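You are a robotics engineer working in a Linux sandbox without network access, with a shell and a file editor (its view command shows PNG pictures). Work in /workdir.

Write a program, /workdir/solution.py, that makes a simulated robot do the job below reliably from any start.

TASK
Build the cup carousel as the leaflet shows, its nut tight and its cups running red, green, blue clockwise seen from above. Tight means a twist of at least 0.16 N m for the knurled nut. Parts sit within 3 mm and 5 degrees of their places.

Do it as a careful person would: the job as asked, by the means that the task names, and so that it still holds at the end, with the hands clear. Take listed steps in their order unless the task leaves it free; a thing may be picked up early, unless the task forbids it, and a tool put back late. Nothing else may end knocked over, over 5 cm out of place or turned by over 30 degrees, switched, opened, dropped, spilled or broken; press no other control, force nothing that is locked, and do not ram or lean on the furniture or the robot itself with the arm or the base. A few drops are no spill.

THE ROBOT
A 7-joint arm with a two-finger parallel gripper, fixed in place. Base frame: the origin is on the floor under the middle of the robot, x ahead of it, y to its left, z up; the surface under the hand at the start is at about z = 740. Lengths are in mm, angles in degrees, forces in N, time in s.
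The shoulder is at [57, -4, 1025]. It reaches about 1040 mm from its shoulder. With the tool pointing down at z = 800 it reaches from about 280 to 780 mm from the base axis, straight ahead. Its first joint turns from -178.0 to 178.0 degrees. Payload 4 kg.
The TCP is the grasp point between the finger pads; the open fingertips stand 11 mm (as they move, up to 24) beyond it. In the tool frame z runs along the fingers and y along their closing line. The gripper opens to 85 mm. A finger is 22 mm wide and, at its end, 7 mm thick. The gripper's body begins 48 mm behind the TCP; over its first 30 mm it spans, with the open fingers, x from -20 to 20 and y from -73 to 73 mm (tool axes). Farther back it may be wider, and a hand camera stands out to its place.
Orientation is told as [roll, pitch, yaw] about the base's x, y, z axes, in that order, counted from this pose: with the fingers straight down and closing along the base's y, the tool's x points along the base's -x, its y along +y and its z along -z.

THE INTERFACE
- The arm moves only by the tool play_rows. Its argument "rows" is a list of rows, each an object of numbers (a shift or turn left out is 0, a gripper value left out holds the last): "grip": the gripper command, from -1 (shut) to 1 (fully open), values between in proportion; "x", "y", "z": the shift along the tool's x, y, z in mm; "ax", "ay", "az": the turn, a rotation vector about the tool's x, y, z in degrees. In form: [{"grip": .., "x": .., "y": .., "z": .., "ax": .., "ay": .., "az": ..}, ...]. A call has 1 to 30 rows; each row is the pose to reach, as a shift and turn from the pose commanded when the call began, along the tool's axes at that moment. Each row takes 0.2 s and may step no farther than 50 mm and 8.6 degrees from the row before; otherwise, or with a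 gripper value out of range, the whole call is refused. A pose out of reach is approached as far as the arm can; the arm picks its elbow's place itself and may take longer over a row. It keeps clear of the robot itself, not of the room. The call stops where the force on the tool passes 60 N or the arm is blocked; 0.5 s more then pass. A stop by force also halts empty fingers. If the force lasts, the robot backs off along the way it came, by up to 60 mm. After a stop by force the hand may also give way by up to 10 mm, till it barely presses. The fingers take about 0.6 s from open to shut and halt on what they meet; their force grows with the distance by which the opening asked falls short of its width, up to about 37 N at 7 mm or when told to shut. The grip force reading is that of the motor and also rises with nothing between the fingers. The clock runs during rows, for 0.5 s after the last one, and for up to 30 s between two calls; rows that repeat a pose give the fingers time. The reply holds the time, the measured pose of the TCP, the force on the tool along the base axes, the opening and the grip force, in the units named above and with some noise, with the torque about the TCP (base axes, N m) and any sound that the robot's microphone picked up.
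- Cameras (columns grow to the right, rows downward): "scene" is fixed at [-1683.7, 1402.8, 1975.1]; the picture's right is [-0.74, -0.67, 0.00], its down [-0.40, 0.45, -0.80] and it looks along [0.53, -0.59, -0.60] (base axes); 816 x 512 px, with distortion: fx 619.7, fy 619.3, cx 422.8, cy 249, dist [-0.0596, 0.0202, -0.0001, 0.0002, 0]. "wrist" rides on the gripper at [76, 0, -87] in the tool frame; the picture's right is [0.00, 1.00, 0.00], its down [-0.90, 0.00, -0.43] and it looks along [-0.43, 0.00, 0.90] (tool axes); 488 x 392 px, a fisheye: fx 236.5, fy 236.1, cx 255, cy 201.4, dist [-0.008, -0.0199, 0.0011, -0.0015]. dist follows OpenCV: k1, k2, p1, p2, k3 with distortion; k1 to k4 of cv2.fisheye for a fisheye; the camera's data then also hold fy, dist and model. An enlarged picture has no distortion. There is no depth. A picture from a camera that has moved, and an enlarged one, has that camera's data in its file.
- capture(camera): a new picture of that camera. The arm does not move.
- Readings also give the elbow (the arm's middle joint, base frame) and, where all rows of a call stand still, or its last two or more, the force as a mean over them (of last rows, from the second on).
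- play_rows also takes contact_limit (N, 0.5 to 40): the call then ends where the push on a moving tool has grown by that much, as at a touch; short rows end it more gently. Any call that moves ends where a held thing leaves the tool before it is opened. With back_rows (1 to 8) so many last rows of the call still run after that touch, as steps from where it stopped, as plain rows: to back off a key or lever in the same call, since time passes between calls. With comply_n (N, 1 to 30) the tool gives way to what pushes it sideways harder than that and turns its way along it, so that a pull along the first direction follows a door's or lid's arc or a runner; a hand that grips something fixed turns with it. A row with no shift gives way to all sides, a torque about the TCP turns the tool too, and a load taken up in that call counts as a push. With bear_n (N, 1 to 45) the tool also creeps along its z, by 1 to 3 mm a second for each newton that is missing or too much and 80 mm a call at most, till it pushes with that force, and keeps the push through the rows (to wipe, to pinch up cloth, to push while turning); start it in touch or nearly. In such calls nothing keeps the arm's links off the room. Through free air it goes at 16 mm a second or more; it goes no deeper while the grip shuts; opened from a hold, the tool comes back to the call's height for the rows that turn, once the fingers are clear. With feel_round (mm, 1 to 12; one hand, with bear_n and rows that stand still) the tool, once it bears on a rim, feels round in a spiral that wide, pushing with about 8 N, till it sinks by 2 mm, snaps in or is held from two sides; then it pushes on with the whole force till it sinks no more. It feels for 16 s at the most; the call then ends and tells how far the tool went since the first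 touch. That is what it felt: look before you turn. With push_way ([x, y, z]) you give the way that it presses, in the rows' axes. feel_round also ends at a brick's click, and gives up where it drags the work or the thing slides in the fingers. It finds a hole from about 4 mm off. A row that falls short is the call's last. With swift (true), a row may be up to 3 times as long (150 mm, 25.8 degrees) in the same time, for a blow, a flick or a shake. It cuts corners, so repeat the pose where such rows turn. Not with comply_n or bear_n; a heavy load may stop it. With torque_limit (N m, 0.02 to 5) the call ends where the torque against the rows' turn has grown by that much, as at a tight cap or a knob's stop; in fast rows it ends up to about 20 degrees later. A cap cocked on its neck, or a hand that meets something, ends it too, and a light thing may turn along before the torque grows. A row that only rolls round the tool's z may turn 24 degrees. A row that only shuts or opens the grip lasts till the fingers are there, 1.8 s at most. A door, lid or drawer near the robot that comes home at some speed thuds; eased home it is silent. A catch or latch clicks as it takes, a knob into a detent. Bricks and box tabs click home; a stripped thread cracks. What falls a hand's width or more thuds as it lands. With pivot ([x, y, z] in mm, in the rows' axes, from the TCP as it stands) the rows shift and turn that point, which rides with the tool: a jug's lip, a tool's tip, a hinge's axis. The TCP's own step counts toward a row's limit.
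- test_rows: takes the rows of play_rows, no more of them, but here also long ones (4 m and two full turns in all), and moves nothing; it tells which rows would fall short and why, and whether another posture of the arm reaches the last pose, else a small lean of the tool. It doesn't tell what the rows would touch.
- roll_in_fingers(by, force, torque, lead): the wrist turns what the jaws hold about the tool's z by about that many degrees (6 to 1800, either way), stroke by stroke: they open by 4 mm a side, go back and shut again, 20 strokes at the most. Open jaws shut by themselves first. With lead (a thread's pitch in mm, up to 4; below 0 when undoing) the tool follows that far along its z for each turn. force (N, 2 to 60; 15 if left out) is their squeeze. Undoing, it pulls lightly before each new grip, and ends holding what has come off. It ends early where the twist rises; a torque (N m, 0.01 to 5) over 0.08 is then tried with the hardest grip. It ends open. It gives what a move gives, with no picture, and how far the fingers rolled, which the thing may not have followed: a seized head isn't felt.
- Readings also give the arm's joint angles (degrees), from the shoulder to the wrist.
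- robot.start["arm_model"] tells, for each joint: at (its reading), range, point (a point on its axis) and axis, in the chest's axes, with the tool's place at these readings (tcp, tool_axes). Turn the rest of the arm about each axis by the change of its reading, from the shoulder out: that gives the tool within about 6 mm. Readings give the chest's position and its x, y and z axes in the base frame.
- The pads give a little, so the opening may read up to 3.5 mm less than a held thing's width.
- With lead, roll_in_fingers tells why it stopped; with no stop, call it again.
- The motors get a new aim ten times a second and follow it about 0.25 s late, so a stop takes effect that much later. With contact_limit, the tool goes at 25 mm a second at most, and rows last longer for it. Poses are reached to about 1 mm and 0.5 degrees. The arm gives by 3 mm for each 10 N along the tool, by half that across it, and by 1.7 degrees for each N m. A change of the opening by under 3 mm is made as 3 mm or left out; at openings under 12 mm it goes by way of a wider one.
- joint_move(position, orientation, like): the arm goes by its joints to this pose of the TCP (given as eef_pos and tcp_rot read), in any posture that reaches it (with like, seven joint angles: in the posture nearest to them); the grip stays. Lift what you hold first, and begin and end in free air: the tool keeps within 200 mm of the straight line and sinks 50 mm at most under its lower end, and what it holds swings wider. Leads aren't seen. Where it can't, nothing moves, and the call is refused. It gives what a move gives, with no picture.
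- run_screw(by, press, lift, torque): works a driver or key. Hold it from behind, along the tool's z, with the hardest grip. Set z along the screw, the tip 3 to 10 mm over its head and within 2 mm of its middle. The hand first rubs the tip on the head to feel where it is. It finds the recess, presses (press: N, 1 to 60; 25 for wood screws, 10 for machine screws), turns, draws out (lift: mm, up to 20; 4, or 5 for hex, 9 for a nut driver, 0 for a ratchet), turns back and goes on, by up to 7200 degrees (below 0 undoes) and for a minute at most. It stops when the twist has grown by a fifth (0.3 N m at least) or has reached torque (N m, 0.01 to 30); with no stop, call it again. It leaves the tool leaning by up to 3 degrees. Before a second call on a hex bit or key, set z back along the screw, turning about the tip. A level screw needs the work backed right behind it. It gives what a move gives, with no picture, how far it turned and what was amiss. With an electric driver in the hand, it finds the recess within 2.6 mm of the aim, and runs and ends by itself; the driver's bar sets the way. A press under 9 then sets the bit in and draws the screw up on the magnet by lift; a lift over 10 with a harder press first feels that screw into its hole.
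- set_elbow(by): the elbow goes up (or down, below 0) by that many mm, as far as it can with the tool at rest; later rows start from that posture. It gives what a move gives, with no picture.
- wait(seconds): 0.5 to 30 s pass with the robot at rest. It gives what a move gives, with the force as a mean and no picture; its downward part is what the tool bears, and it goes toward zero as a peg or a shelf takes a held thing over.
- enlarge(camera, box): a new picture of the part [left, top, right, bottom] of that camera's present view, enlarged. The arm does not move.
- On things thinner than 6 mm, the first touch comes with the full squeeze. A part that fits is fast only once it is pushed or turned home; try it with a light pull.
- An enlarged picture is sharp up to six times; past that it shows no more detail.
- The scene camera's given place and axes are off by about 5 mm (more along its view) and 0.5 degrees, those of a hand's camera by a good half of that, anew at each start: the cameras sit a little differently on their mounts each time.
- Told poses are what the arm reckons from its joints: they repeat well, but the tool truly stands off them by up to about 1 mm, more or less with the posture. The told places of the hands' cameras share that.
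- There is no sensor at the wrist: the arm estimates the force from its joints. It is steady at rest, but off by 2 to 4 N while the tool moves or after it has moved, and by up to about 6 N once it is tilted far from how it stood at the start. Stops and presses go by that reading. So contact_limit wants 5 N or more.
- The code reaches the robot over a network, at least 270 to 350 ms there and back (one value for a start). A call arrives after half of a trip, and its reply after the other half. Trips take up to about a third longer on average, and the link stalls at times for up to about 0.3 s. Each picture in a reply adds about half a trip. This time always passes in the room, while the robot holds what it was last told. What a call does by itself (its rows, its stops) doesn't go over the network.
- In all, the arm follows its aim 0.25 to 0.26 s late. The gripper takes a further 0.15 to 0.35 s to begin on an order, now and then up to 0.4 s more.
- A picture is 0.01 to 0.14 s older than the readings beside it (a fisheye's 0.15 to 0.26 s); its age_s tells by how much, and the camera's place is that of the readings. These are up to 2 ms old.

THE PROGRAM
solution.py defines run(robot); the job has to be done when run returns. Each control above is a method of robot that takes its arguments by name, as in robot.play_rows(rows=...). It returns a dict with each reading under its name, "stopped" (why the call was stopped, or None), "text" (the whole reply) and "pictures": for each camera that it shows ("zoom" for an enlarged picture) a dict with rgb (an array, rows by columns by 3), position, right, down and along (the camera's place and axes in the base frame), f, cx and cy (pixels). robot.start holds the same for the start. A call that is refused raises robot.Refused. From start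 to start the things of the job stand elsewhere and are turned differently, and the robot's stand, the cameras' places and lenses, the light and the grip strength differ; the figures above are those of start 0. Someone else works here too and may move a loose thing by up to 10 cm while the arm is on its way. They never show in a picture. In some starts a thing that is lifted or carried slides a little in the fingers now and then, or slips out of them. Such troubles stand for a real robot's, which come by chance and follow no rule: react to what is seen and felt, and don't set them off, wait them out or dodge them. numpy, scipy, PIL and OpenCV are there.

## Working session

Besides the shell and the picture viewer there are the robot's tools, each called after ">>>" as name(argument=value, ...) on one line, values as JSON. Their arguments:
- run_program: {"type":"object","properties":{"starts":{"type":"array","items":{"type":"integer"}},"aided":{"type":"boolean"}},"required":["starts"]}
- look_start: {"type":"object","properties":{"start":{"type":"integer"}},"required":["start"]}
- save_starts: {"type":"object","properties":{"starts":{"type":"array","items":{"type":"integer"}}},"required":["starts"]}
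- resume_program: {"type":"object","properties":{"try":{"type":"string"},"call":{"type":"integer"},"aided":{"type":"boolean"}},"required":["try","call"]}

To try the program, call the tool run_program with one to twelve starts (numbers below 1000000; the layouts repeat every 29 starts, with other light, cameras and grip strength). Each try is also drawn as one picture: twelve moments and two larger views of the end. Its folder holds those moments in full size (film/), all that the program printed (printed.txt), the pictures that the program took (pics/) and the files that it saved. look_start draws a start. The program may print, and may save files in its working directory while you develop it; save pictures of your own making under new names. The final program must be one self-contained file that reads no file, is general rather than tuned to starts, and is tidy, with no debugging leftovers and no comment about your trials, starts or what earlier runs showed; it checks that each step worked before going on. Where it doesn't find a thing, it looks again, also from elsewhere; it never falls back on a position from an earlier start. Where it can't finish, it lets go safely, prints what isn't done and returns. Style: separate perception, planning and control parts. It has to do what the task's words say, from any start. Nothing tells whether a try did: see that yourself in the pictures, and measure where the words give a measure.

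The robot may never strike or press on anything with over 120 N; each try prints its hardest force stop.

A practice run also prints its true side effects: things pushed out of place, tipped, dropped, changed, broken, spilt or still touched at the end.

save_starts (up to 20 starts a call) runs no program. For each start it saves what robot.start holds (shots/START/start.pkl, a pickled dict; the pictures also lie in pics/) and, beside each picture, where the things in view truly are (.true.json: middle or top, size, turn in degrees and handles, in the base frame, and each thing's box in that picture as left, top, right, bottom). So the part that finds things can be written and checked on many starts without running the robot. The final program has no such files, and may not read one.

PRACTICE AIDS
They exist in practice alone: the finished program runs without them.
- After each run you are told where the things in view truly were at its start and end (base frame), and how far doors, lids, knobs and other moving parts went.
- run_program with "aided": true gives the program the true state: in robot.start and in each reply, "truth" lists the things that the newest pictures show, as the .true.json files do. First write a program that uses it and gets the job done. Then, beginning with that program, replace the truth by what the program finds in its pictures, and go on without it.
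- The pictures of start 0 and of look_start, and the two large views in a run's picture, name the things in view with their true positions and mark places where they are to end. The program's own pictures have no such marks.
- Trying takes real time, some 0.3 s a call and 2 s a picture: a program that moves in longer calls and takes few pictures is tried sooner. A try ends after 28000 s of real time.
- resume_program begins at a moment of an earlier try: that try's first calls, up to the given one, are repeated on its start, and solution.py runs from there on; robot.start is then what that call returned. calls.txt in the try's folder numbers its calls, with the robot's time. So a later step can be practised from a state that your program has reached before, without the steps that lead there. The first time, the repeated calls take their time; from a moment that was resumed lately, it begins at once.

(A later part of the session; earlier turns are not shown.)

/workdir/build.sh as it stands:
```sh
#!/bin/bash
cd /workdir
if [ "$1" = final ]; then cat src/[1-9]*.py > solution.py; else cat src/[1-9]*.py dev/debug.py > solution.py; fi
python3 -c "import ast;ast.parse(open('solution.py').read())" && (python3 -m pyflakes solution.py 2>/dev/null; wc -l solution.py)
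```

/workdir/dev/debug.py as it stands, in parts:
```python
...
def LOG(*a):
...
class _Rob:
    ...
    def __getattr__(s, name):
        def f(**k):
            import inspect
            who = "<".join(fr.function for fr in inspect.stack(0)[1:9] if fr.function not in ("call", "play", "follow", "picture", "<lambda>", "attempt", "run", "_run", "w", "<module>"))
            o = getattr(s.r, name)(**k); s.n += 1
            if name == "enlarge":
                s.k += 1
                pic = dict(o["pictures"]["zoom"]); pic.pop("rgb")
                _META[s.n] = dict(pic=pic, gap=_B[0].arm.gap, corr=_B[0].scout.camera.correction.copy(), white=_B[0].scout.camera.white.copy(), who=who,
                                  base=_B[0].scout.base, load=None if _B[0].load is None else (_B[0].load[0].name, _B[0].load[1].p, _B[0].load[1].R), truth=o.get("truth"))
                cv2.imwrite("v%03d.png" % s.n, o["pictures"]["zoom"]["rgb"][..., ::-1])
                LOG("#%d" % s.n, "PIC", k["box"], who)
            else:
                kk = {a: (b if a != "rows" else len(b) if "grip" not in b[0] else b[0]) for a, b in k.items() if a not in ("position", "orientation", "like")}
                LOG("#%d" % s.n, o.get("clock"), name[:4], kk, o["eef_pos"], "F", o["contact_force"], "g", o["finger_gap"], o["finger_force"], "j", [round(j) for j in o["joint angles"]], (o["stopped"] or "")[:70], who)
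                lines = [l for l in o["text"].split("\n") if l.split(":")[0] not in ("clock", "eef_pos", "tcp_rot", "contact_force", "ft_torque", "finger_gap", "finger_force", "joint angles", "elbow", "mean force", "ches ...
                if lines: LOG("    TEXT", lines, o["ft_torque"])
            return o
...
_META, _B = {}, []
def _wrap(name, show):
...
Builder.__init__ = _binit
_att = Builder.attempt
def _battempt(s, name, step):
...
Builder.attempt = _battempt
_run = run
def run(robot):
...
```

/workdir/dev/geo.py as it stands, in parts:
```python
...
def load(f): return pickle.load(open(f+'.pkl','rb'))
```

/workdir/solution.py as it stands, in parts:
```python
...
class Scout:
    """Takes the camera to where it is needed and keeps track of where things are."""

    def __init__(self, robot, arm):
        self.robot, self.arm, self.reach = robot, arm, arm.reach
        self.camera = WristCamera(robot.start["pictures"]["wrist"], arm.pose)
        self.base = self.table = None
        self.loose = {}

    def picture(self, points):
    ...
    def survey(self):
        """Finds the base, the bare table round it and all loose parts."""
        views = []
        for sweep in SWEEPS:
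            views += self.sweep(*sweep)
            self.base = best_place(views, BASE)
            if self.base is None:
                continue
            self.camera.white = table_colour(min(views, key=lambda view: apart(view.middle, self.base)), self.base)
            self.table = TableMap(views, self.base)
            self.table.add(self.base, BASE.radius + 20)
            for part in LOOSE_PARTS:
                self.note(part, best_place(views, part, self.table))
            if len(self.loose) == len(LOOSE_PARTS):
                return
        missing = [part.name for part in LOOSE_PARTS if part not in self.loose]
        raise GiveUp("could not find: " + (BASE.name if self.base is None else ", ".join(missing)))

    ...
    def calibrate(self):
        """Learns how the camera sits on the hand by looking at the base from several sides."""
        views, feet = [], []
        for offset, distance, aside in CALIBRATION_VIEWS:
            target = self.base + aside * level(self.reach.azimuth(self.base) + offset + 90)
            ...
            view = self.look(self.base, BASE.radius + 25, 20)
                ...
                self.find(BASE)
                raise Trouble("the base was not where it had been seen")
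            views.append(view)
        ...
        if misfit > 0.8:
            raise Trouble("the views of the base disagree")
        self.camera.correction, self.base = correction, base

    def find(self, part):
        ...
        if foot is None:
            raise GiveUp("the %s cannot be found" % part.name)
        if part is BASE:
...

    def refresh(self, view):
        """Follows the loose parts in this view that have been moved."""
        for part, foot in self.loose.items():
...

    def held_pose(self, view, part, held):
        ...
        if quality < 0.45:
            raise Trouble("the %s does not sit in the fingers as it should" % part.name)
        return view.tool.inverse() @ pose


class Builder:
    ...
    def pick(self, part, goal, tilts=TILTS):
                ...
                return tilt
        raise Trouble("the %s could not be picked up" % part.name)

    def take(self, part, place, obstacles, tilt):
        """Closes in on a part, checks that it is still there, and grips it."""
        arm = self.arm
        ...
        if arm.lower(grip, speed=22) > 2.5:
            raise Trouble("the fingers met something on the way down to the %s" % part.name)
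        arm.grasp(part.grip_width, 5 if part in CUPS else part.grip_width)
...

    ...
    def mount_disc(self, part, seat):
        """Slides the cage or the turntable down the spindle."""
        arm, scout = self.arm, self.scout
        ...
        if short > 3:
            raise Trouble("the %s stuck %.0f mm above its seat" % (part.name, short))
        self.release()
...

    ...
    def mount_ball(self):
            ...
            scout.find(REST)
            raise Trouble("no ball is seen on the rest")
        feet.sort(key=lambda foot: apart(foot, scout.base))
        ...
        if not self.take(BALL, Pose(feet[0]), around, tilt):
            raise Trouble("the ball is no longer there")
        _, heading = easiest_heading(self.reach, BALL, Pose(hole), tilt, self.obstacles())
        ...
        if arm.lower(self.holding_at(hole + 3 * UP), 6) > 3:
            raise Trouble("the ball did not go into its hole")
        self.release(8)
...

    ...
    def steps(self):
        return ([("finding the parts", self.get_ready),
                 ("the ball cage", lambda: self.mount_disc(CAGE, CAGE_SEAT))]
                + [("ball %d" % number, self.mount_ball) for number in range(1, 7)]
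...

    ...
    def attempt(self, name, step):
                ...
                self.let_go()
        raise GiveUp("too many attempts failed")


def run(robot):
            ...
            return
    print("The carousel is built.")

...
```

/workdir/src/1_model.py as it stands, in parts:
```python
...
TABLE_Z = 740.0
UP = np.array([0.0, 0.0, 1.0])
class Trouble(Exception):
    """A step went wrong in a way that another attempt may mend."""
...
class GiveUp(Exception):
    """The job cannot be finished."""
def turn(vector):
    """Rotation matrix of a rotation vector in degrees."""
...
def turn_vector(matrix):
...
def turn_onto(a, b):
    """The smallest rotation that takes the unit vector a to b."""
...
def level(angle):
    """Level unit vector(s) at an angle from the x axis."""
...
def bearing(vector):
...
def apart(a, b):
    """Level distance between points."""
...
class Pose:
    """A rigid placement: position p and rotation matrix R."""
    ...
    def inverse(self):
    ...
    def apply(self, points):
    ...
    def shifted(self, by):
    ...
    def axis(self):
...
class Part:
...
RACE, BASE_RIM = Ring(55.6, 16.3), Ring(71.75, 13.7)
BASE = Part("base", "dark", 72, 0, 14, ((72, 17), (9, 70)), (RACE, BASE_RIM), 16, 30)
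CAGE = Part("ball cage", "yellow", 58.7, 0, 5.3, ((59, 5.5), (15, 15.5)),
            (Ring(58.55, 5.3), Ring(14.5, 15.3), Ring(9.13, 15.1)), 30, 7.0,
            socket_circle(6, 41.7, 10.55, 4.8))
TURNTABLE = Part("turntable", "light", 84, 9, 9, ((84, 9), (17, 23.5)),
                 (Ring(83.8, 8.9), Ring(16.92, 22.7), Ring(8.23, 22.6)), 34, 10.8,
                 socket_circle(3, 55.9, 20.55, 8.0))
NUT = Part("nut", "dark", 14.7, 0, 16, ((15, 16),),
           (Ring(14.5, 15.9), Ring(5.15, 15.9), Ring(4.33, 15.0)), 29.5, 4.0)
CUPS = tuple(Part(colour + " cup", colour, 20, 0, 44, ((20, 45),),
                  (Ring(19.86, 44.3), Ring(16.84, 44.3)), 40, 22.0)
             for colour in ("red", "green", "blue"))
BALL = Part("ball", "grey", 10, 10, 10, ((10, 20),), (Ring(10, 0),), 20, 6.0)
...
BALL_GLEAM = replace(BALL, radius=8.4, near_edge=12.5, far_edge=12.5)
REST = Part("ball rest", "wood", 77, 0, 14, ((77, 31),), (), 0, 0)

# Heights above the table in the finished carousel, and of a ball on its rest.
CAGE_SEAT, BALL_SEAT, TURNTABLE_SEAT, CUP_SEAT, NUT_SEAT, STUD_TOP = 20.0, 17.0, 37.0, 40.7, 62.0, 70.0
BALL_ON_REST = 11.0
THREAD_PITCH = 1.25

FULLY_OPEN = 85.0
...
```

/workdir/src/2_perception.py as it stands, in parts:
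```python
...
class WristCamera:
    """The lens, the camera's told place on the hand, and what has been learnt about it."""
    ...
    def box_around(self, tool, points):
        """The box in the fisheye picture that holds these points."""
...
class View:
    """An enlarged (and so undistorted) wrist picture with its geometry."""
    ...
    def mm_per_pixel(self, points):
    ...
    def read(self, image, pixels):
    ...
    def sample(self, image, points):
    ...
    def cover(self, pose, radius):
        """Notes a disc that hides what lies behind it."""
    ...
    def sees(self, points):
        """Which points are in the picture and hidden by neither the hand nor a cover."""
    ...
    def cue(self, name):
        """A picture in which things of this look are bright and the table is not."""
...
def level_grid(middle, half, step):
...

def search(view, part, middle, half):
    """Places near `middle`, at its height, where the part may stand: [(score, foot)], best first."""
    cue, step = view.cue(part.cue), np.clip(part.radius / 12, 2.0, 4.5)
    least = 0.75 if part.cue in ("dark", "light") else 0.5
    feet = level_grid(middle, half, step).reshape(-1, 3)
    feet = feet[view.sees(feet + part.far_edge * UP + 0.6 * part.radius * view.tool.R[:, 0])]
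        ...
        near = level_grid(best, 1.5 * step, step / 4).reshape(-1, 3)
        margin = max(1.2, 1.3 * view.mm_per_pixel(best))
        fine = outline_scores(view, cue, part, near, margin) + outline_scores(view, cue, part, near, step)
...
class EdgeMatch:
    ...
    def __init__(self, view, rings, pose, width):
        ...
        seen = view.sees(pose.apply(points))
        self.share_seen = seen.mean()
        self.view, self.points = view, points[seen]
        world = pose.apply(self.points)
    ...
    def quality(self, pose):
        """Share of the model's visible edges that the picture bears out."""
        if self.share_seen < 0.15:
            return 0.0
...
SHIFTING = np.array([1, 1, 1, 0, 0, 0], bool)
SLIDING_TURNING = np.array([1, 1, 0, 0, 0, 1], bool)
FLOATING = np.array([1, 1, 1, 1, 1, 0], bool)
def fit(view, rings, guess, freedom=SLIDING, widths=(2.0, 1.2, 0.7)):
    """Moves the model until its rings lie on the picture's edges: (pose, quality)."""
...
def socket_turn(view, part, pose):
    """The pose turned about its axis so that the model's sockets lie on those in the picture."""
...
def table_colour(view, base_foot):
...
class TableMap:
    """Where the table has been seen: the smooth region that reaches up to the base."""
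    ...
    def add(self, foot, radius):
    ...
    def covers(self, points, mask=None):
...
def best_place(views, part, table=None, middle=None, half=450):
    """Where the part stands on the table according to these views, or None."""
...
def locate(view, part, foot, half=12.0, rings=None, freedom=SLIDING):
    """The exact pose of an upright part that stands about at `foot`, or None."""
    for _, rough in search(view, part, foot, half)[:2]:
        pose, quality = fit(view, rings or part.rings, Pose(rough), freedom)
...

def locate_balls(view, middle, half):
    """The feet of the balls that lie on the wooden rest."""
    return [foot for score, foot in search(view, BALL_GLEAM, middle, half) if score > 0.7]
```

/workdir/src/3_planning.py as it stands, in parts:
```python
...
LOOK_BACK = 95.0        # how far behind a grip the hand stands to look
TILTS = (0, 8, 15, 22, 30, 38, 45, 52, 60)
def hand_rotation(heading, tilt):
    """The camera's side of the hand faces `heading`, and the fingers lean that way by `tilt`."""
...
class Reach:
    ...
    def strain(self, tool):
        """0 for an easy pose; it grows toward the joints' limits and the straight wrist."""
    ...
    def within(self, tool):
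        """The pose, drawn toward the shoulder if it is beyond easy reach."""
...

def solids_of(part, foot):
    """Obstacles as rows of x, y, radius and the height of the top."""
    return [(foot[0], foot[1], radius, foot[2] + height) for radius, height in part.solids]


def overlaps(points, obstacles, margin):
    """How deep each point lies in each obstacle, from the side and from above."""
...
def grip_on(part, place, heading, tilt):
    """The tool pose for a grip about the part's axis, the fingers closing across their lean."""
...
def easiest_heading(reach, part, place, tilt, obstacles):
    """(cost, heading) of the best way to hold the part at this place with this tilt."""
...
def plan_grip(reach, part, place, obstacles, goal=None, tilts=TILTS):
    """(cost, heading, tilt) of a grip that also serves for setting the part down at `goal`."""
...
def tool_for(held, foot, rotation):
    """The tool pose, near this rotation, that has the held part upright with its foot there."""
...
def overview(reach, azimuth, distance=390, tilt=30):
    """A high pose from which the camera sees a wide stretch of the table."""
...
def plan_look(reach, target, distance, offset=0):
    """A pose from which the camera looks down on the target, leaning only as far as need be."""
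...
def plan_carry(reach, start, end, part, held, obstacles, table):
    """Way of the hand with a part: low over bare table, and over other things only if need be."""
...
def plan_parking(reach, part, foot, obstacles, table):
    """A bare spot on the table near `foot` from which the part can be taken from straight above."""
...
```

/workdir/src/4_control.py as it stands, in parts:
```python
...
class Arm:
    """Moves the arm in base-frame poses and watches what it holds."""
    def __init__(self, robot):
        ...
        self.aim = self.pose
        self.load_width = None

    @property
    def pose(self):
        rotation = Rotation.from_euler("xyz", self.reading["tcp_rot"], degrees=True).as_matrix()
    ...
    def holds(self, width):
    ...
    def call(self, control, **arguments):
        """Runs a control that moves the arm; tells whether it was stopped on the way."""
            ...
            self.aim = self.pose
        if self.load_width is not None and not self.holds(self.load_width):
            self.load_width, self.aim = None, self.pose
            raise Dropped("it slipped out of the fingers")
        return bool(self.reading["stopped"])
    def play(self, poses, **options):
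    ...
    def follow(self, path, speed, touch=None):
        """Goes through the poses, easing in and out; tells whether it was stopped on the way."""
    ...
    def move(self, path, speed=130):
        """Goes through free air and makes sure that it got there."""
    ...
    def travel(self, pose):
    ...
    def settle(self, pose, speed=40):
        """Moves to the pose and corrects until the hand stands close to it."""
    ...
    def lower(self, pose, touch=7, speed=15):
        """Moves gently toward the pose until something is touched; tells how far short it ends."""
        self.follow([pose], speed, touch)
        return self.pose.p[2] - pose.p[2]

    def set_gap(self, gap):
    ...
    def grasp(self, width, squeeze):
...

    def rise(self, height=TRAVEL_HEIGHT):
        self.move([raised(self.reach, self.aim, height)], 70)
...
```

```bash
cd /workdir && awk '/===== the turntable/,/plan_carry/' runs/013_start10/log.txt | cut -c1-150 | head -24; python3 - <<'EOF'
p='src/1_model.py'; s=open(p).read()
i=s.index("# Heights above the table in the finished"); j=s.index("THREAD_PITCH")
s=s[:i]+'''# Heights of the parts' feet above the table in the finished carousel.
SEAT = {BASE: 0.0, CAGE: 20.0, BALL: 17.0, TURNTABLE: 37.0, NUT: 62.0, **dict.fromkeys(CUPS, 40.7)}
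STUD_TOP = 70.0
BALL_ON_REST = 11.0
'''+s[j:]
open(p,'w').write(s)

p='src/2_perception.py'; s=open(p).read()
s=s.replace('''def search(view, part, middle, half):''','''def search(view, part, middle, half, least=None):''')
s=s.replace('''    least = 0.75 if part.cue in ("dark", "light") else 0.5
''','''    least = least or (0.75 if part.cue in ("dark", "light", "grey") else 0.5)
''')
s=s.replace("margin = max(1.2, 1.3 * view.mm_per_pixel(best))","margin = max(1.2, part.radius / 35, 1.3 * view.mm_per_pixel(best))")
s=s.replace("in search(view, part, foot, half)[:2]:","in search(view, part, foot, half, 0.4)[:2]:")
s=s.replace("        self.share_seen = seen.mean()\n","")
s=s.replace("if self.share_seen < 0.15:","if len(self.points) < 25:")
i=s.index("def locate_balls")
s=s[:i]+'''def locate_balls(view, middle, half):
    """The feet of the balls that lie on wood or brass, at the height of `middle`."""
    return [foot for _, foot in search(view, BALL_GLEAM, middle, half)]


def locate_seated(view, part, foot, slack=2.5):
    """The pose of a part that sits level with its foot there, or None."""
    pose = locate(view, part, foot, 8)
    if pose is None or apart(pose.p, foot) > slack:
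        return None
    free, _ = fit(view, part.rings, pose, FLOATING if part.radius > 50 else SHIFTING)
    return pose if free.lean < 3 and abs(free.p[2] - foot[2]) < 3 else None


def locate_sockets(view, part, pose, turn_known=False):
    """The disc's pose with the model's holes or pockets on those in the picture, or None."""
    if not turn_known:
        pose = socket_turn(view, part, pose)
    pose, quality = fit(view, part.rings[:1] + part.sockets, pose, SLIDING_TURNING, (3.0, 1.5, 0.7))
    return pose if quality > 0.3 else None


def holds_ball(view, hole):
    """A ball shows sharp reflections and mirrors the brass; an empty hole shows smooth steel."""
    top, sight = hole + CAGE.far_edge * UP, view.eye.p - hole
    patch = level_grid(top + 2.5 * np.r_[sight[:2] / sight[2], 0], 7, 0.5)
    light = view.sample(view.cue("light"), patch)
    sparkle = np.abs(light - cv2.GaussianBlur(light, (0, 0), 3))[apart(patch, patch.mean((0, 1))) < 7].mean()
    near_side = top + 8.7 * level(bearing(sight) + np.arange(-60.0, 61, 10))
    brass = np.median(view.sample(view.cue("yellow"), near_side))
    return (sparkle - 0.068) / 0.04 + (brass - 0.04) / 0.1 > 0


def locate_held(view, part, held):
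    """The pose in the tool frame of a part that was gripped at `held` and may have slid, or None."""
    tries = [fit(view, part.rings, (view.tool @ held).shifted(-sag * UP), FLOATING, (3.0, 1.5, 0.8, 0.5))
             for sag in (0, 3, 6, 10)]
    pose, quality = max(tries, key=lambda item: item[1])
    return view.tool.inverse() @ pose if quality > 0.45 else None
'''
open(p,'w').write(s)

p='src/3_planning.py'; s=open(p).read()
s=s.replace('''def solids_of(part, foot):
    """Obstacles as rows of x, y, radius and the height of the top."""
    return [(foot[0], foot[1], radius, foot[2] + height) for radius, height in part.solids]
''','''def solids_of(part, pose):
    """Upright cylinders that enclose the part, as rows of x, y, radius and the height of the top."""
    sine, solids = np.sin(np.radians(pose.lean)), []
    for radius, height in part.solids:
        middle = pose.apply([0, 0, height / 2])
        top = middle[2] + abs(pose.axis[2]) * height / 2 + sine * radius
        solids.append((middle[0], middle[1], np.hypot(radius, sine * height / 2), top))
    return solids
''')
s+='''

def plan_drag(reach, foot, obstacles, table):
    """A short shift over bare table that brings the base's stud within easy reach from above."""
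    def cost(shift):
        spot = foot + shift
        stud = grip_on(NUT, Pose(spot + STUD_TOP * UP), reach.azimuth(spot), 0)
        crowding = overlaps(spot, obstacles, TURNTABLE.radius + 3)[0].max(initial=0)
        off_table = ~table.covers(spot + 0.8 * BASE.radius * level(np.arange(0.0, 360, 30)))
        return reach.strain(stud) + 20 * crowding + 30 * off_table.sum() + 0.05 * np.linalg.norm(shift)

    shifts = [length * level(reach.azimuth(foot) + offset)
              for length in range(15, 46, 10) for offset in range(120, 241, 15)]
    best = min(shifts, key=cost)
    return best if cost(best) < cost(np.zeros(3)) - 10 else None
'''
open(p,'w').write(s)
p='src/1_model.py'; s=open(p).read()
s=s.replace('''REST = Part("ball rest", "wood", 77, 0, 14, ((77, 31),), (), 0, 0)''','''REST = Part("ball rest", "wood", 77, 0, 14, ((77, 14),), (), 0, 0)''')
open(p,'w').write(s)

p='src/4_control.py'; s=open(p).read()
s=s.replace('''        if self.load_width is not None and not self.holds(self.load_width):
            self.load_width, self.aim = None, self.pose
''','''        if self.load_width is not None and not self.holds(self.load_width):
            self.load_width, self.aim = None, self.pose
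''')
s=s.replace('''        self.follow([pose], speed, touch)
        return self.pose.p[2] - pose.p[2]
''','''        for _ in range(4):
            height = self.pose.p[2]
            stopped = self.follow([pose], speed, touch)
            if not stopped or height - self.pose.p[2] < 1.5 or self.pose.p[2] - pose.p[2] < 5:
                break
        return self.pose.p[2] - pose.p[2]
''')
s=s.replace('''        self.load_width = None
        grip =''','''        self.load_width = None
        if abs(gap - self.gap) < 1.5 and self.reading["finger_force"] < 2:
            return
        grip =''')
s=s.replace('''    def rise(self, height''','''    def turn_pressing(self, angle, push):
        """Turns clockwise about the upright tool axis while bearing down."""
        start, rows = self.aim, int(abs(angle) / 20)
        self.play([Pose(start.p, turn(-angle * row / rows * UP) @ start.R) for row in range(1, rows + 1)],
                  bear_n=push)
        self.aim = self.pose

    def screw(self, torque):
        """Rolls a nut down its thread, stroke by stroke; tells whether the twist rose to `torque`."""
        self.load_width = None
        self.call("roll_in_fingers", by=1800, force=15, torque=torque, lead=THREAD_PITCH)
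        return "rose to the torque" in (self.reading["stopped"] or "")

    def rise(self, height''')
open(p,'w').write(s)
EOF
cat > src/5_job.py <<'EOF'


# ======================================================================================
# The job
# ======================================================================================

LOOSE_PARTS = (CAGE, REST, TURNTABLE, NUT) + CUPS
# Azimuths, distance from the shoulder and tilt of the overviews that make up a sweep.
SWEEPS = (((65, 35, 5, -25), 390, 30), ((-50, -20, 10, 40, 70, 100), 430, 12),
          ((90, 60, 30, 0, -30, -60), 470, 38))
# Turn of the hand, height and sideways shift of the views that calibrate the camera.
CALIBRATION_VIEWS = ((-60, 230, -70), (-120, 135, 0), (0, 140, -60), (120, 135, 0), (60, 230, 70), (0, 140, 60))
NUT_TORQUE = 0.3
MOST_TROUBLES, MOST_STEPS = 25, 60


class Scout:
    """Takes the camera to where it is needed and keeps track of where things are."""

    def __init__(self, robot, arm):
        self.robot, self.arm, self.reach = robot, arm, arm.reach
        self.camera = WristCamera(robot.start["pictures"]["wrist"], arm.pose)
        self.table = None
        self.loose = {}         # part -> pose, for what is not yet on the carousel
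        self.spare_balls = []   # feet of the balls on the rest
        self.base = None        # the base's foot
        self.top, self.top_pose = BASE, None    # the uppermost disc on the spindle
        self.contents = []      # what sits in each of its holes or pockets

    # ---- pictures ----

    def picture(self, points):
        box = self.camera.box_around(self.arm.pose, points)
        return View(self.robot.enlarge(camera="wrist", box=box)["pictures"]["zoom"], self.camera, self.arm.gap)

    def look(self, foot, radius, height=0.0):
        rim = foot + radius * level(np.arange(0.0, 360, 20))
        return self.picture(np.vstack([rim, rim + height * UP]))

    def hover(self, target, distance, offset=0):
        self.arm.travel(plan_look(self.reach, target, distance, offset))
        self.arm.set_gap(FULLY_OPEN)

    def sweep(self, azimuths, distance, tilt):
        views = []
        for azimuth in azimuths:
            self.arm.travel(overview(self.reach, azimuth, distance, tilt))
            window = [(-56, -19, 100), (56, -19, 100), (0, -101, 100), (0, 23, 100)]
            views.append(self.picture((self.arm.pose @ self.camera.on_tool).apply(window)))
        return views

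    # ---- getting ready ----

    def survey(self):
        """Finds the base, the bare table round it and all loose parts."""
        views = []
        for sweep in SWEEPS:
            views += self.sweep(*sweep)
            self.base = best_place(views, BASE)
            if self.base is None:
                continue
            self.camera.white = table_colour(min(views, key=lambda view: apart(view.middle, self.base)), self.base)
            self.table = TableMap(views, self.base)
            self.table.add(self.base, BASE.radius + 20)
            for part in LOOSE_PARTS:
                self.note(part, best_place(views, part, self.table))
            if len(self.loose) == len(LOOSE_PARTS):
                return
        missing = [part.name for part in LOOSE_PARTS if part not in self.loose]
        raise GiveUp("could not find: " + (BASE.name if self.base is None else ", ".join(missing)))

    def calibrate(self):
        """Learns how the camera sits on the hand by looking at the base from several sides."""
        views, feet = [], []
        for offset, distance, aside in CALIBRATION_VIEWS:
            self.hover(self.base + aside * level(self.reach.azimuth(self.base) + offset + 90), distance, offset)
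            views.append(self.look(self.base, BASE.radius + 25, 20))
            pose = locate(views[-1], BASE, self.base, 20, (RACE,), SHIFTING)
            if pose is None:
                self.find_carousel()
                raise Trouble("the base was not where it had been seen")
            feet.append(pose.p)
        correction, base, misfit = calibrate(views, feet)
        if misfit > 0.8:
            raise Trouble("the views of the base disagree")
        self.camera.correction, self.base = correction, base

    # ---- loose parts ----

    def note(self, part, foot):
        if foot is not None:
            self.loose[part] = Pose(foot)
            self.table.add(foot, part.radius + 12)

    def refresh(self, view):
        """Follows the loose parts in this view that have been moved."""
        for part, pose in self.loose.items():
            if on_table(pose) and view.sees(pose.p + part.radius * level(np.arange(0.0, 360, 45))).all():
                near = best_place([view], part, None, pose.p, part.radius + 20 if part is REST else 15)
                self.note(part, best_place([view], part, self.table, pose.p, 170) if near is None else near)

    def search_widely(self, part, last):
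        """Where an upright part is that was at `last`: first nearby, then all over the table."""
        self.hover(last, 240)
        foot = best_place([self.look(last, 220)], part, self.table, last, 200)
        for sweep in SWEEPS:
            if foot is None:
                foot = best_place(self.sweep(*sweep), part, self.table, last, 500)
        if foot is None:
            raise GiveUp("the %s cannot be found" % part.name)
        return foot

    def find(self, part):
        self.note(part, self.search_widely(part, np.r_[self.loose[part].p[:2], TABLE_Z]))

    def find_balls(self):
        """Looks which balls still lie on the rest."""
        self.hover(self.loose[REST].p, 150)
        self.refresh(self.look(self.loose[REST].p, 160))
        rest = self.loose[REST].p
        self.spare_balls = locate_balls(self.look(rest, 90, 30), rest + BALL_ON_REST * UP, 65)

    # ---- the carousel ----

    def seat(self, part, place=None):
        """Where the part's foot belongs: on the spindle's axis, or at the given place."""
        return np.r_[(self.base if place is None else place)[:2], TABLE_Z + SEAT[part]]

    @property
    def sockets(self):
        return self.top_pose.apply(np.reshape([(ring.x, ring.y, 0) for ring in self.top.sockets], (-1, 3)))

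    def find_carousel(self):
        part = TURNTABLE if self.top is TURNTABLE else BASE
        self.base = self.seat(BASE, self.search_widely(part, self.seat(part)))

    def inspect(self):
        """Looks how far the carousel has got."""
        self.hover(self.seat(self.top), 150)
        view = self.look(self.base, TURNTABLE.radius + 18, SEAT[self.top] + 30)
        following = CAGE if self.top is BASE else TURNTABLE
        if following in self.loose and locate_seated(view, following, self.seat(following), 4):
            self.top = following
            del self.loose[following]
        pose = locate(view, self.top, self.seat(self.top), 15)
        if pose is not None and self.top.sockets:
            pose = locate_sockets(view, self.top, pose)
        if pose is None:
            self.find_carousel()
            raise Trouble("the carousel was not where it had been seen")
        self.base, self.top_pose = self.seat(BASE, pose.p), pose
        if self.top is CAGE:
            self.contents = [BALL if holds_ball(view, hole) else None for hole in self.sockets]
        elif self.top is TURNTABLE:
            self.contents = [self.cup_in(view, pocket) for pocket in self.sockets]

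    def cup_in(self, view, pocket):
        for cup in CUPS:
            pose = locate_seated(view, cup, self.seat(cup, pocket))
            if pose is not None:
                self.loose[cup] = pose
                return cup
        return None

    def obstacles(self, but=None):
        """Everything known to stand on the table, as solids."""
        stack = [BASE, CAGE, TURNTABLE]
        fixed = stack[:stack.index(self.top) + 1] + ([] if NUT in self.loose else [NUT])
        things = [(part, Pose(self.seat(part))) for part in fixed] + list(self.loose.items())
        things = [(part, pose) for part, pose in things if part is not but]
        things += [(BALL, Pose(foot)) for foot in self.spare_balls]
        things += [(BALL, Pose(self.seat(BALL, hole))) for hole, part in zip(self.sockets, self.contents)
                   if part is BALL]
        return [solid for part, pose in things for solid in solids_of(part, pose)]


class Handler:
    """Picks parts up, carries them and sets them down."""

    def __init__(self, arm, scout):
        self.arm, self.scout, self.reach = arm, scout, arm.reach
        self.part = self.held = self.tilt = None    # what is held, its pose in the tool frame, the grip's tilt

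    @property
    def foot(self):
        return (self.arm.pose @ self.held).p

    def pick(self, part, goal, tilts=TILTS):
        """Takes a loose part with a grip that suits the goal."""
        arm, scout = self.arm, self.scout
        for _ in range(4):
            last = scout.loose[part]
            _, heading, tilt = plan_grip(self.reach, part, last, scout.obstacles(part), goal, tilts)
            grip = grip_on(part, last, heading, tilt)
            arm.travel(self.reach.within(grip.shifted(-LOOK_BACK * grip.axis + 25 * np.sin(np.radians(tilt)) * UP)))
            arm.set_gap(FULLY_OPEN)
            scout.refresh(scout.look(last.p, 160))
            if apart(scout.loose[part].p, last.p) > 15:
                continue
            place = locate(scout.look(last.p, part.radius + 22, part.height), part, scout.loose[part].p)
            if place is None:
                scout.find(part)
            elif self.take(part, place, tilt):
                return
        raise Trouble("the %s could not be picked up" % part.name)

    def take(self, part, place, tilt):
        """Closes in on a part, checks that it is still there, and grips it."""
        arm = self.arm
        _, heading = easiest_heading(self.reach, part, place, tilt, self.scout.obstacles(part))
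        grip = grip_on(part, place, heading, tilt)
        back = (part.height - part.grip_low + 14) / grip.axis[2] * grip.axis
        arm.set_gap(part.grip_width + 14)
        arm.travel(grip.shifted(back + 25 * UP))
        arm.move([grip.shifted(back)], 60)
        view = self.scout.look(place.p, part.radius + 14, part.height)
        if part is BALL:
            place = next((Pose(foot) for foot in locate_balls(view, place.p, 6)), None)
        else:
            place = locate(view, part, place.p, 6)
        if place is None:
            return False
        grip = grip_on(part, place, heading, tilt)
        arm.move([grip.shifted(back)], 40)
        if arm.lower(grip, speed=22) > 2.5:
            raise Trouble("the fingers met something on the way down to the %s" % part.name)
        arm.grasp(part.grip_width, 5 if part in CUPS else part.grip_width)
        held = arm.pose.inverse() @ place
        self.part, self.held, self.tilt = part, held.shifted([0, -held.p[1], 0]), tilt
        return True

    def carry(self, foot, height, heading=None):
        """Brings the held part, upright, to this height above `foot`."""
        obstacles = self.scout.obstacles(self.part)
        if heading is None:
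            _, heading = easiest_heading(self.reach, self.part, Pose(foot), self.tilt, obstacles)
        end = tool_for(self.held, foot + height * UP, hand_rotation(heading, self.tilt))
        path = plan_carry(self.reach, self.arm.aim, end, self.part, self.held, obstacles, self.scout.table)
        self.arm.move(path[:1], 40)
        self.arm.move(path[1:], 70)

    def check_grip(self):
        """Measures how the part sits in the fingers."""
        view = self.scout.look(self.foot, self.part.radius + 13, self.part.height)
        held = locate_held(view, self.part, self.held)
        if held is None:
            raise Trouble("the %s does not sit in the fingers as it should" % self.part.name)
        self.held = held

    def check_target(self, foot):
        """Measures afresh, with the hand in place, where this spot on the carousel is."""
        scout = self.scout
        view = scout.look(scout.seat(scout.top), scout.top.radius + 10, 10)
        for height in np.arange(0, self.part.far_edge + 1, 8):
            view.cover((view.tool @ self.held).shifted(height * UP), self.part.radius + 2)
        pose = locate_sockets(view, scout.top, scout.top_pose, turn_known=True)
        if pose is None:
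            raise Trouble("the carousel is not where it was")
        return (pose @ scout.top_pose.inverse()).apply(foot)

    def holding_at(self, foot):
        return tool_for(self.held, foot, self.arm.aim.R)

    def set_onto(self, foot, entry, touch=7, speed=10):
        """Lowers the part from `entry` above `foot` until it bears; tells how far above it stays."""
        self.arm.settle(self.holding_at(foot + entry * UP))
        return self.arm.lower(self.holding_at(foot - 3 * UP), touch, speed) - 3

    def release(self, extra=12):
        if self.part in self.scout.loose:
            self.scout.loose[self.part] = self.arm.pose @ self.held
        self.arm.set_gap(self.part.grip_width + extra)
        self.part = None
        self.arm.move([self.arm.aim.shifted(-20 * self.arm.aim.axis + 25 * UP)], 50)

    def park(self):
        """Sets the held part down on a free spot of the table."""
        part = self.part
        spot = plan_parking(self.reach, part, self.foot, self.scout.obstacles(part), self.scout.table)
        self.carry(spot, 10)
        self.set_onto(spot, 8)
        self.release()
        self.scout.note(part, spot)


class Builder:
    """The steps of the leaflet; a look at the carousel after each one tells which comes next."""

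    def __init__(self, robot):
        self.arm = Arm(robot)
        self.reach, self.scout = self.arm.reach, Scout(robot, self.arm)
        self.hand = Handler(self.arm, self.scout)
        self.calibrated = self.base_drawn = self.nut_tight = False

    def draw_base_closer(self, shift):
        """Slides the base over the table by its spindle."""
        arm, scout = self.arm, self.scout
        _, heading, tilt = plan_grip(self.reach, BASE, Pose(scout.base), scout.obstacles(BASE))
        if not self.hand.take(BASE, Pose(scout.base), tilt):
            raise Trouble("the base is no longer there")
        self.base_drawn = True
        arm.follow([arm.aim.shifted(shift)], 15)
        scout.base = scout.seat(BASE, self.hand.foot)
        self.hand.release(20)

    def mount_disc(self, part):
        """Slides the cage or the turntable down the spindle."""
        hand, seat = self.hand, self.scout.seat(part)
        hand.pick(part, seat)
        hand.carry(seat, STUD_TOP - SEAT[part] + 11)
        hand.check_grip()
        short = hand.set_onto(seat, STUD_TOP - SEAT[part] + 3, 9, 15)
        if short > 3:
            raise Trouble("the %s stuck %.0f mm above its seat" % (part.name, short))
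        hand.release()

    def mount_ball(self):
        scout, hand = self.scout, self.hand
        scout.find_balls()
        if not scout.spare_balls:
            scout.find(REST)
            raise Trouble("no ball is seen on the rest")
        scout.spare_balls.sort(key=lambda foot: apart(foot, scout.base))
        ball = Pose(scout.spare_balls.pop(0))
        empty = [hole for hole, part in zip(scout.sockets, scout.contents) if part is None]
        hole = scout.seat(BALL, max(empty, key=lambda hole: apart(hole, ball.p)))
        _, _, tilt = plan_grip(self.reach, BALL, ball, scout.obstacles(), hole)
        if not hand.take(BALL, ball, tilt):
            raise Trouble("the ball is no longer there")
        hand.carry(hole, 16)
        hole = hand.check_target(hole)
        self.arm.move([hand.holding_at(hole + 11 * UP)], 40)
        if self.arm.lower(hand.holding_at(hole + 3 * UP), 6) > 3:
            raise Trouble("the ball did not go into its hole")
        hand.release(8)

    def mount_nut(self):
        scout, hand = self.scout, self.hand
        stud = scout.base + STUD_TOP * UP
        if plan_grip(self.reach, NUT, scout.loose[NUT], scout.obstacles(NUT), None, (0,))[0] > 60:
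            hand.pick(NUT, None)
            hand.park()
        hand.pick(NUT, stud, (0,))
        hand.carry(stud, 10, self.reach.azimuth(stud) + 120)
        hand.check_grip()
        stud = hand.check_target(stud)
        short = hand.set_onto(stud - 2 * UP, 5, 6, 6)
        self.arm.turn_pressing(240, 5)
        hand.part = None
        del scout.loose[NUT]
        self.tighten_nut()

    def tighten_nut(self):
        for _ in range(6):
            if self.arm.screw(NUT_TORQUE):
                self.nut_tight = True
                break
        self.arm.rise()

    def mount_cup(self, cup, index):
        hand = self.hand
        pocket = self.scout.seat(cup, self.scout.sockets[index])
        hand.pick(cup, pocket)
        hand.carry(pocket, 16)
        hand.check_grip()
        short = hand.set_onto(hand.check_target(pocket), 8, 6, 8)
        if short > 2.5:
            raise Trouble("the %s stuck %.0f mm above its seat" % (cup.name, short))
        hand.release()

    def next_step(self):
        """The first step that the carousel still lacks, as a name and a function, or None."""
        scout = self.scout
        if scout.top is BASE:
            shift = None if self.base_drawn else plan_drag(self.reach, scout.base, scout.obstacles(BASE), scout.table)
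            if shift is not None:
                return "drawing the base closer", lambda: self.draw_base_closer(shift)
            return "the ball cage", lambda: self.mount_disc(CAGE)
        if scout.top is CAGE:
            if None in scout.contents:
                return "a ball", self.mount_ball
            return "the turntable", lambda: self.mount_disc(TURNTABLE)
        if not self.nut_tight:
            return "the nut", self.mount_nut if NUT in scout.loose else self.tighten_nut
        for cup, index in zip(CUPS, plan_pockets(self.reach, scout.sockets, scout.contents)):
            if scout.contents[index] is not cup:
                return "the " + cup.name, lambda: self.mount_cup(cup, index)
        return None

    def recover(self):
        """Frees the hand after a step went wrong."""
        arm, hand = self.arm, self.hand
        arm.aim = arm.pose
        if hand.part is not None and arm.load_width is None:
            self.after_drop()
        elif hand.part is not None:
            hand.park()
        arm.rise()

    def after_drop(self):
        spot = np.r_[self.hand.foot[:2], TABLE_Z]
        self.scout.look(self.hand.foot, 90)
        self.hand.release()
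        for offset, distance in ((0, 240), (90, 170), (-90, 170)):
            self.scout.hover(spot, distance, offset)
            self.scout.look(spot, 150)
        raise GiveUp("dropped")

    def advance(self):
        """Does the next step; tells whether there was none left."""
        if self.scout.table is None:
            self.scout.survey()
        if not self.calibrated:
            self.scout.calibrate()
            self.calibrated = True
        self.scout.inspect()
        step = self.next_step()
        if step is not None:
            self.doing = step[0]
            step[1]()
        return step is None

    def build(self):
        for _ in range(MOST_STEPS):
            try:
                if self.advance():
                    return self.arm.rise(200)
            except Trouble as trouble:
                print("Trying again: %s." % trouble)
                self.recover()
        raise GiveUp("too many attempts failed")


def run(robot):
    builder = Builder(robot)
    try:
        builder.build()
        print("The carousel is built.")
    except (GiveUp, robot.Refused) as reason:
        print("Stopped: %s." % reason)
EOF
cat >> src/3_planning.py <<'EOF'


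def plan_pockets(reach, pockets, contents):
    """The pockets for red, green and blue. The list runs counter-clockwise, so they count down."""
    def merit(red):
        right = sum(contents[red - turn] is cup for turn, cup in enumerate(CUPS))
        return right, apart(pockets[red], reach.shoulder)

    red = max(range(3), key=merit)
    return [(red - turn) % 3 for turn in range(3)]
EOF
cat >> src/2_perception.py <<'EOF'


def on_table(pose):
    return pose.lean < 4 and abs(pose.p[2] - TABLE_Z) < 3
EOF
python3 - <<'EOF'
p='/workdir/dev/debug.py'; s=open(p).read()
s=s.replace('''load=None if _B[0].load is None else (_B[0].load[0].name, _B[0].load[1].p, _B[0].load[1].R)''','''load=None if _B[0].hand.part is None else (_B[0].hand.part.name, _B[0].hand.held.p, _B[0].hand.held.R)''')
i=s.index("_att = Builder.attempt"); j=s.index("_run = run")
s=s[:i]+'''_ns = Builder.next_step
def _next(s):
    r = _ns(s); LOG("=====", r and r[0], [c and c.name for c in s.scout.contents], s.scout.base); return r
Builder.next_step = _next
_adv = Builder.advance
def w(s):
    try: return _adv(s)
    except Trouble as t: LOG("!!!!!", repr(t)); raise
Builder.advance = w
_wrap("locate_held", lambda r, v, p, h: (p.name, "None" if r is None else "SLID %s turn %s" % (np.round(r.p - h.p, 1).tolist(), np.round(turn_vector(turn_onto(h.axis, r.axis)), 1).tolist())))
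_wrap("plan_drag", lambda r, *a: r)
_wrap("plan_parking", lambda r, *a: r)
'''+s[j:]
s=s.replace('"attempt", "run"','"advance", "build", "run"')
open(p,'w').write(s)
EOF
./build.sh
```

```text
===== the turntable
    plan_grip ('turntable', [1.5, 19.9, 15.0])
#163 308.3 play {'rows': {'grip': 1.0}} [523.0, 446.8, 835.2] F [0.5, 1.8, 0.0] g 84.8 0.1 j [53, 52, 14, 65, -6, 58, -43]  set_gap<pick<mount_disc<_b
#164 311.9 play {'rows': 14} [699.1, 231.0, 875.0] F [1.1, 0.3, 1.8] g 84.8 0.1 j [22, 48, 4, 66, -4, 51, 2]  move<travel<pick<mount_disc
#165 PIC [118, 38, 390, 310] look<pick<mount_disc<_battempt
    best_place ('turntable', [724.0, 236.0])
#166 PIC [144, 72, 363, 290] look<pick<mount_disc<_battempt
    fit r84 n3 [723.69, 236.24, 740.0] lean 0.0 d=[0.05, -0.07, 0.0] q=0.97
#167 314.3 play {'rows': {'grip': 0.12941176470588234}} [699.1, 231.0, 875.3] F [1.1, 0.2, 1.8] g 47.9 0.2 j [22, 48, 4, 66, -4, 51, 2]  set_gap<take<
#168 315.9 play {'rows': 4} [716.4, 233.3, 828.2] F [2.4, 0.6, 3.1] g 47.9 0.1 j [21, 54, 4, 64, -4, 47, 3]  move<travel<take<pick<mount_disc
#169 317.5 play {'rows': 4} [716.9, 233.2, 803.0] F [1.0, 1.1, 1.3] g 47.9 0.0 j [21, 56, 4, 65, -4, 44, 3]  move<take<pick<mount_disc
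#170 PIC [118, 71, 390, 343] look<take<pick<mount_disc
    plan_grip ('turntable', [1.5, 19.6, 15.0])
#171 319.5 play {'rows': {'grip': 1.0}} [717.0, 233.2, 802.5] F [0.6, 1.9, 1.3] g 85.1 0.2 j [21, 56, 4, 65, -4, 44, 3]  set_gap<pick<mount_disc<_batt
#172 321.3 play {'rows': 5} [700.5, 228.8, 874.9] F [1.4, 1.1, 2.8] g 85.1 0.0 j [21, 48, 4, 67, -4, 50, 2]  move<travel<pick<mount_disc
#173 PIC [118, 40, 390, 312] look<pick<mount_disc<_battempt
    best_place ('turntable', None)
    best_place ('turntable', [774.0, 250.0])
    plan_grip ('turntable', [1.5, 19.3, 15.0])
#174 323.0 play {'rows': {'grip': 1.0}} [700.3, 228.8, 874.5] F [1.7, 0.9, 2.2] g 85.1 0.0 j [22, 48, 4, 67, -4, 50, 2]  set_gap<pick<mount_disc<_batt
#175 324.6 play {'rows': 4} [750.7, 242.2, 873.3] F [0.4, 2.8, 1.4] g 85.1 0.0 j [21, 56, 4, 50, -4, 59, 2]  move<travel<pick<mount_disc
#176 PIC [117, 39, 389, 311] look<pick<mount_disc<_battempt
    best_place ('turntable', [773.0, 251.0])
#177 PIC [143, 72, 363, 292] look<pick<mount_disc<_battempt
1490 solution.py
```

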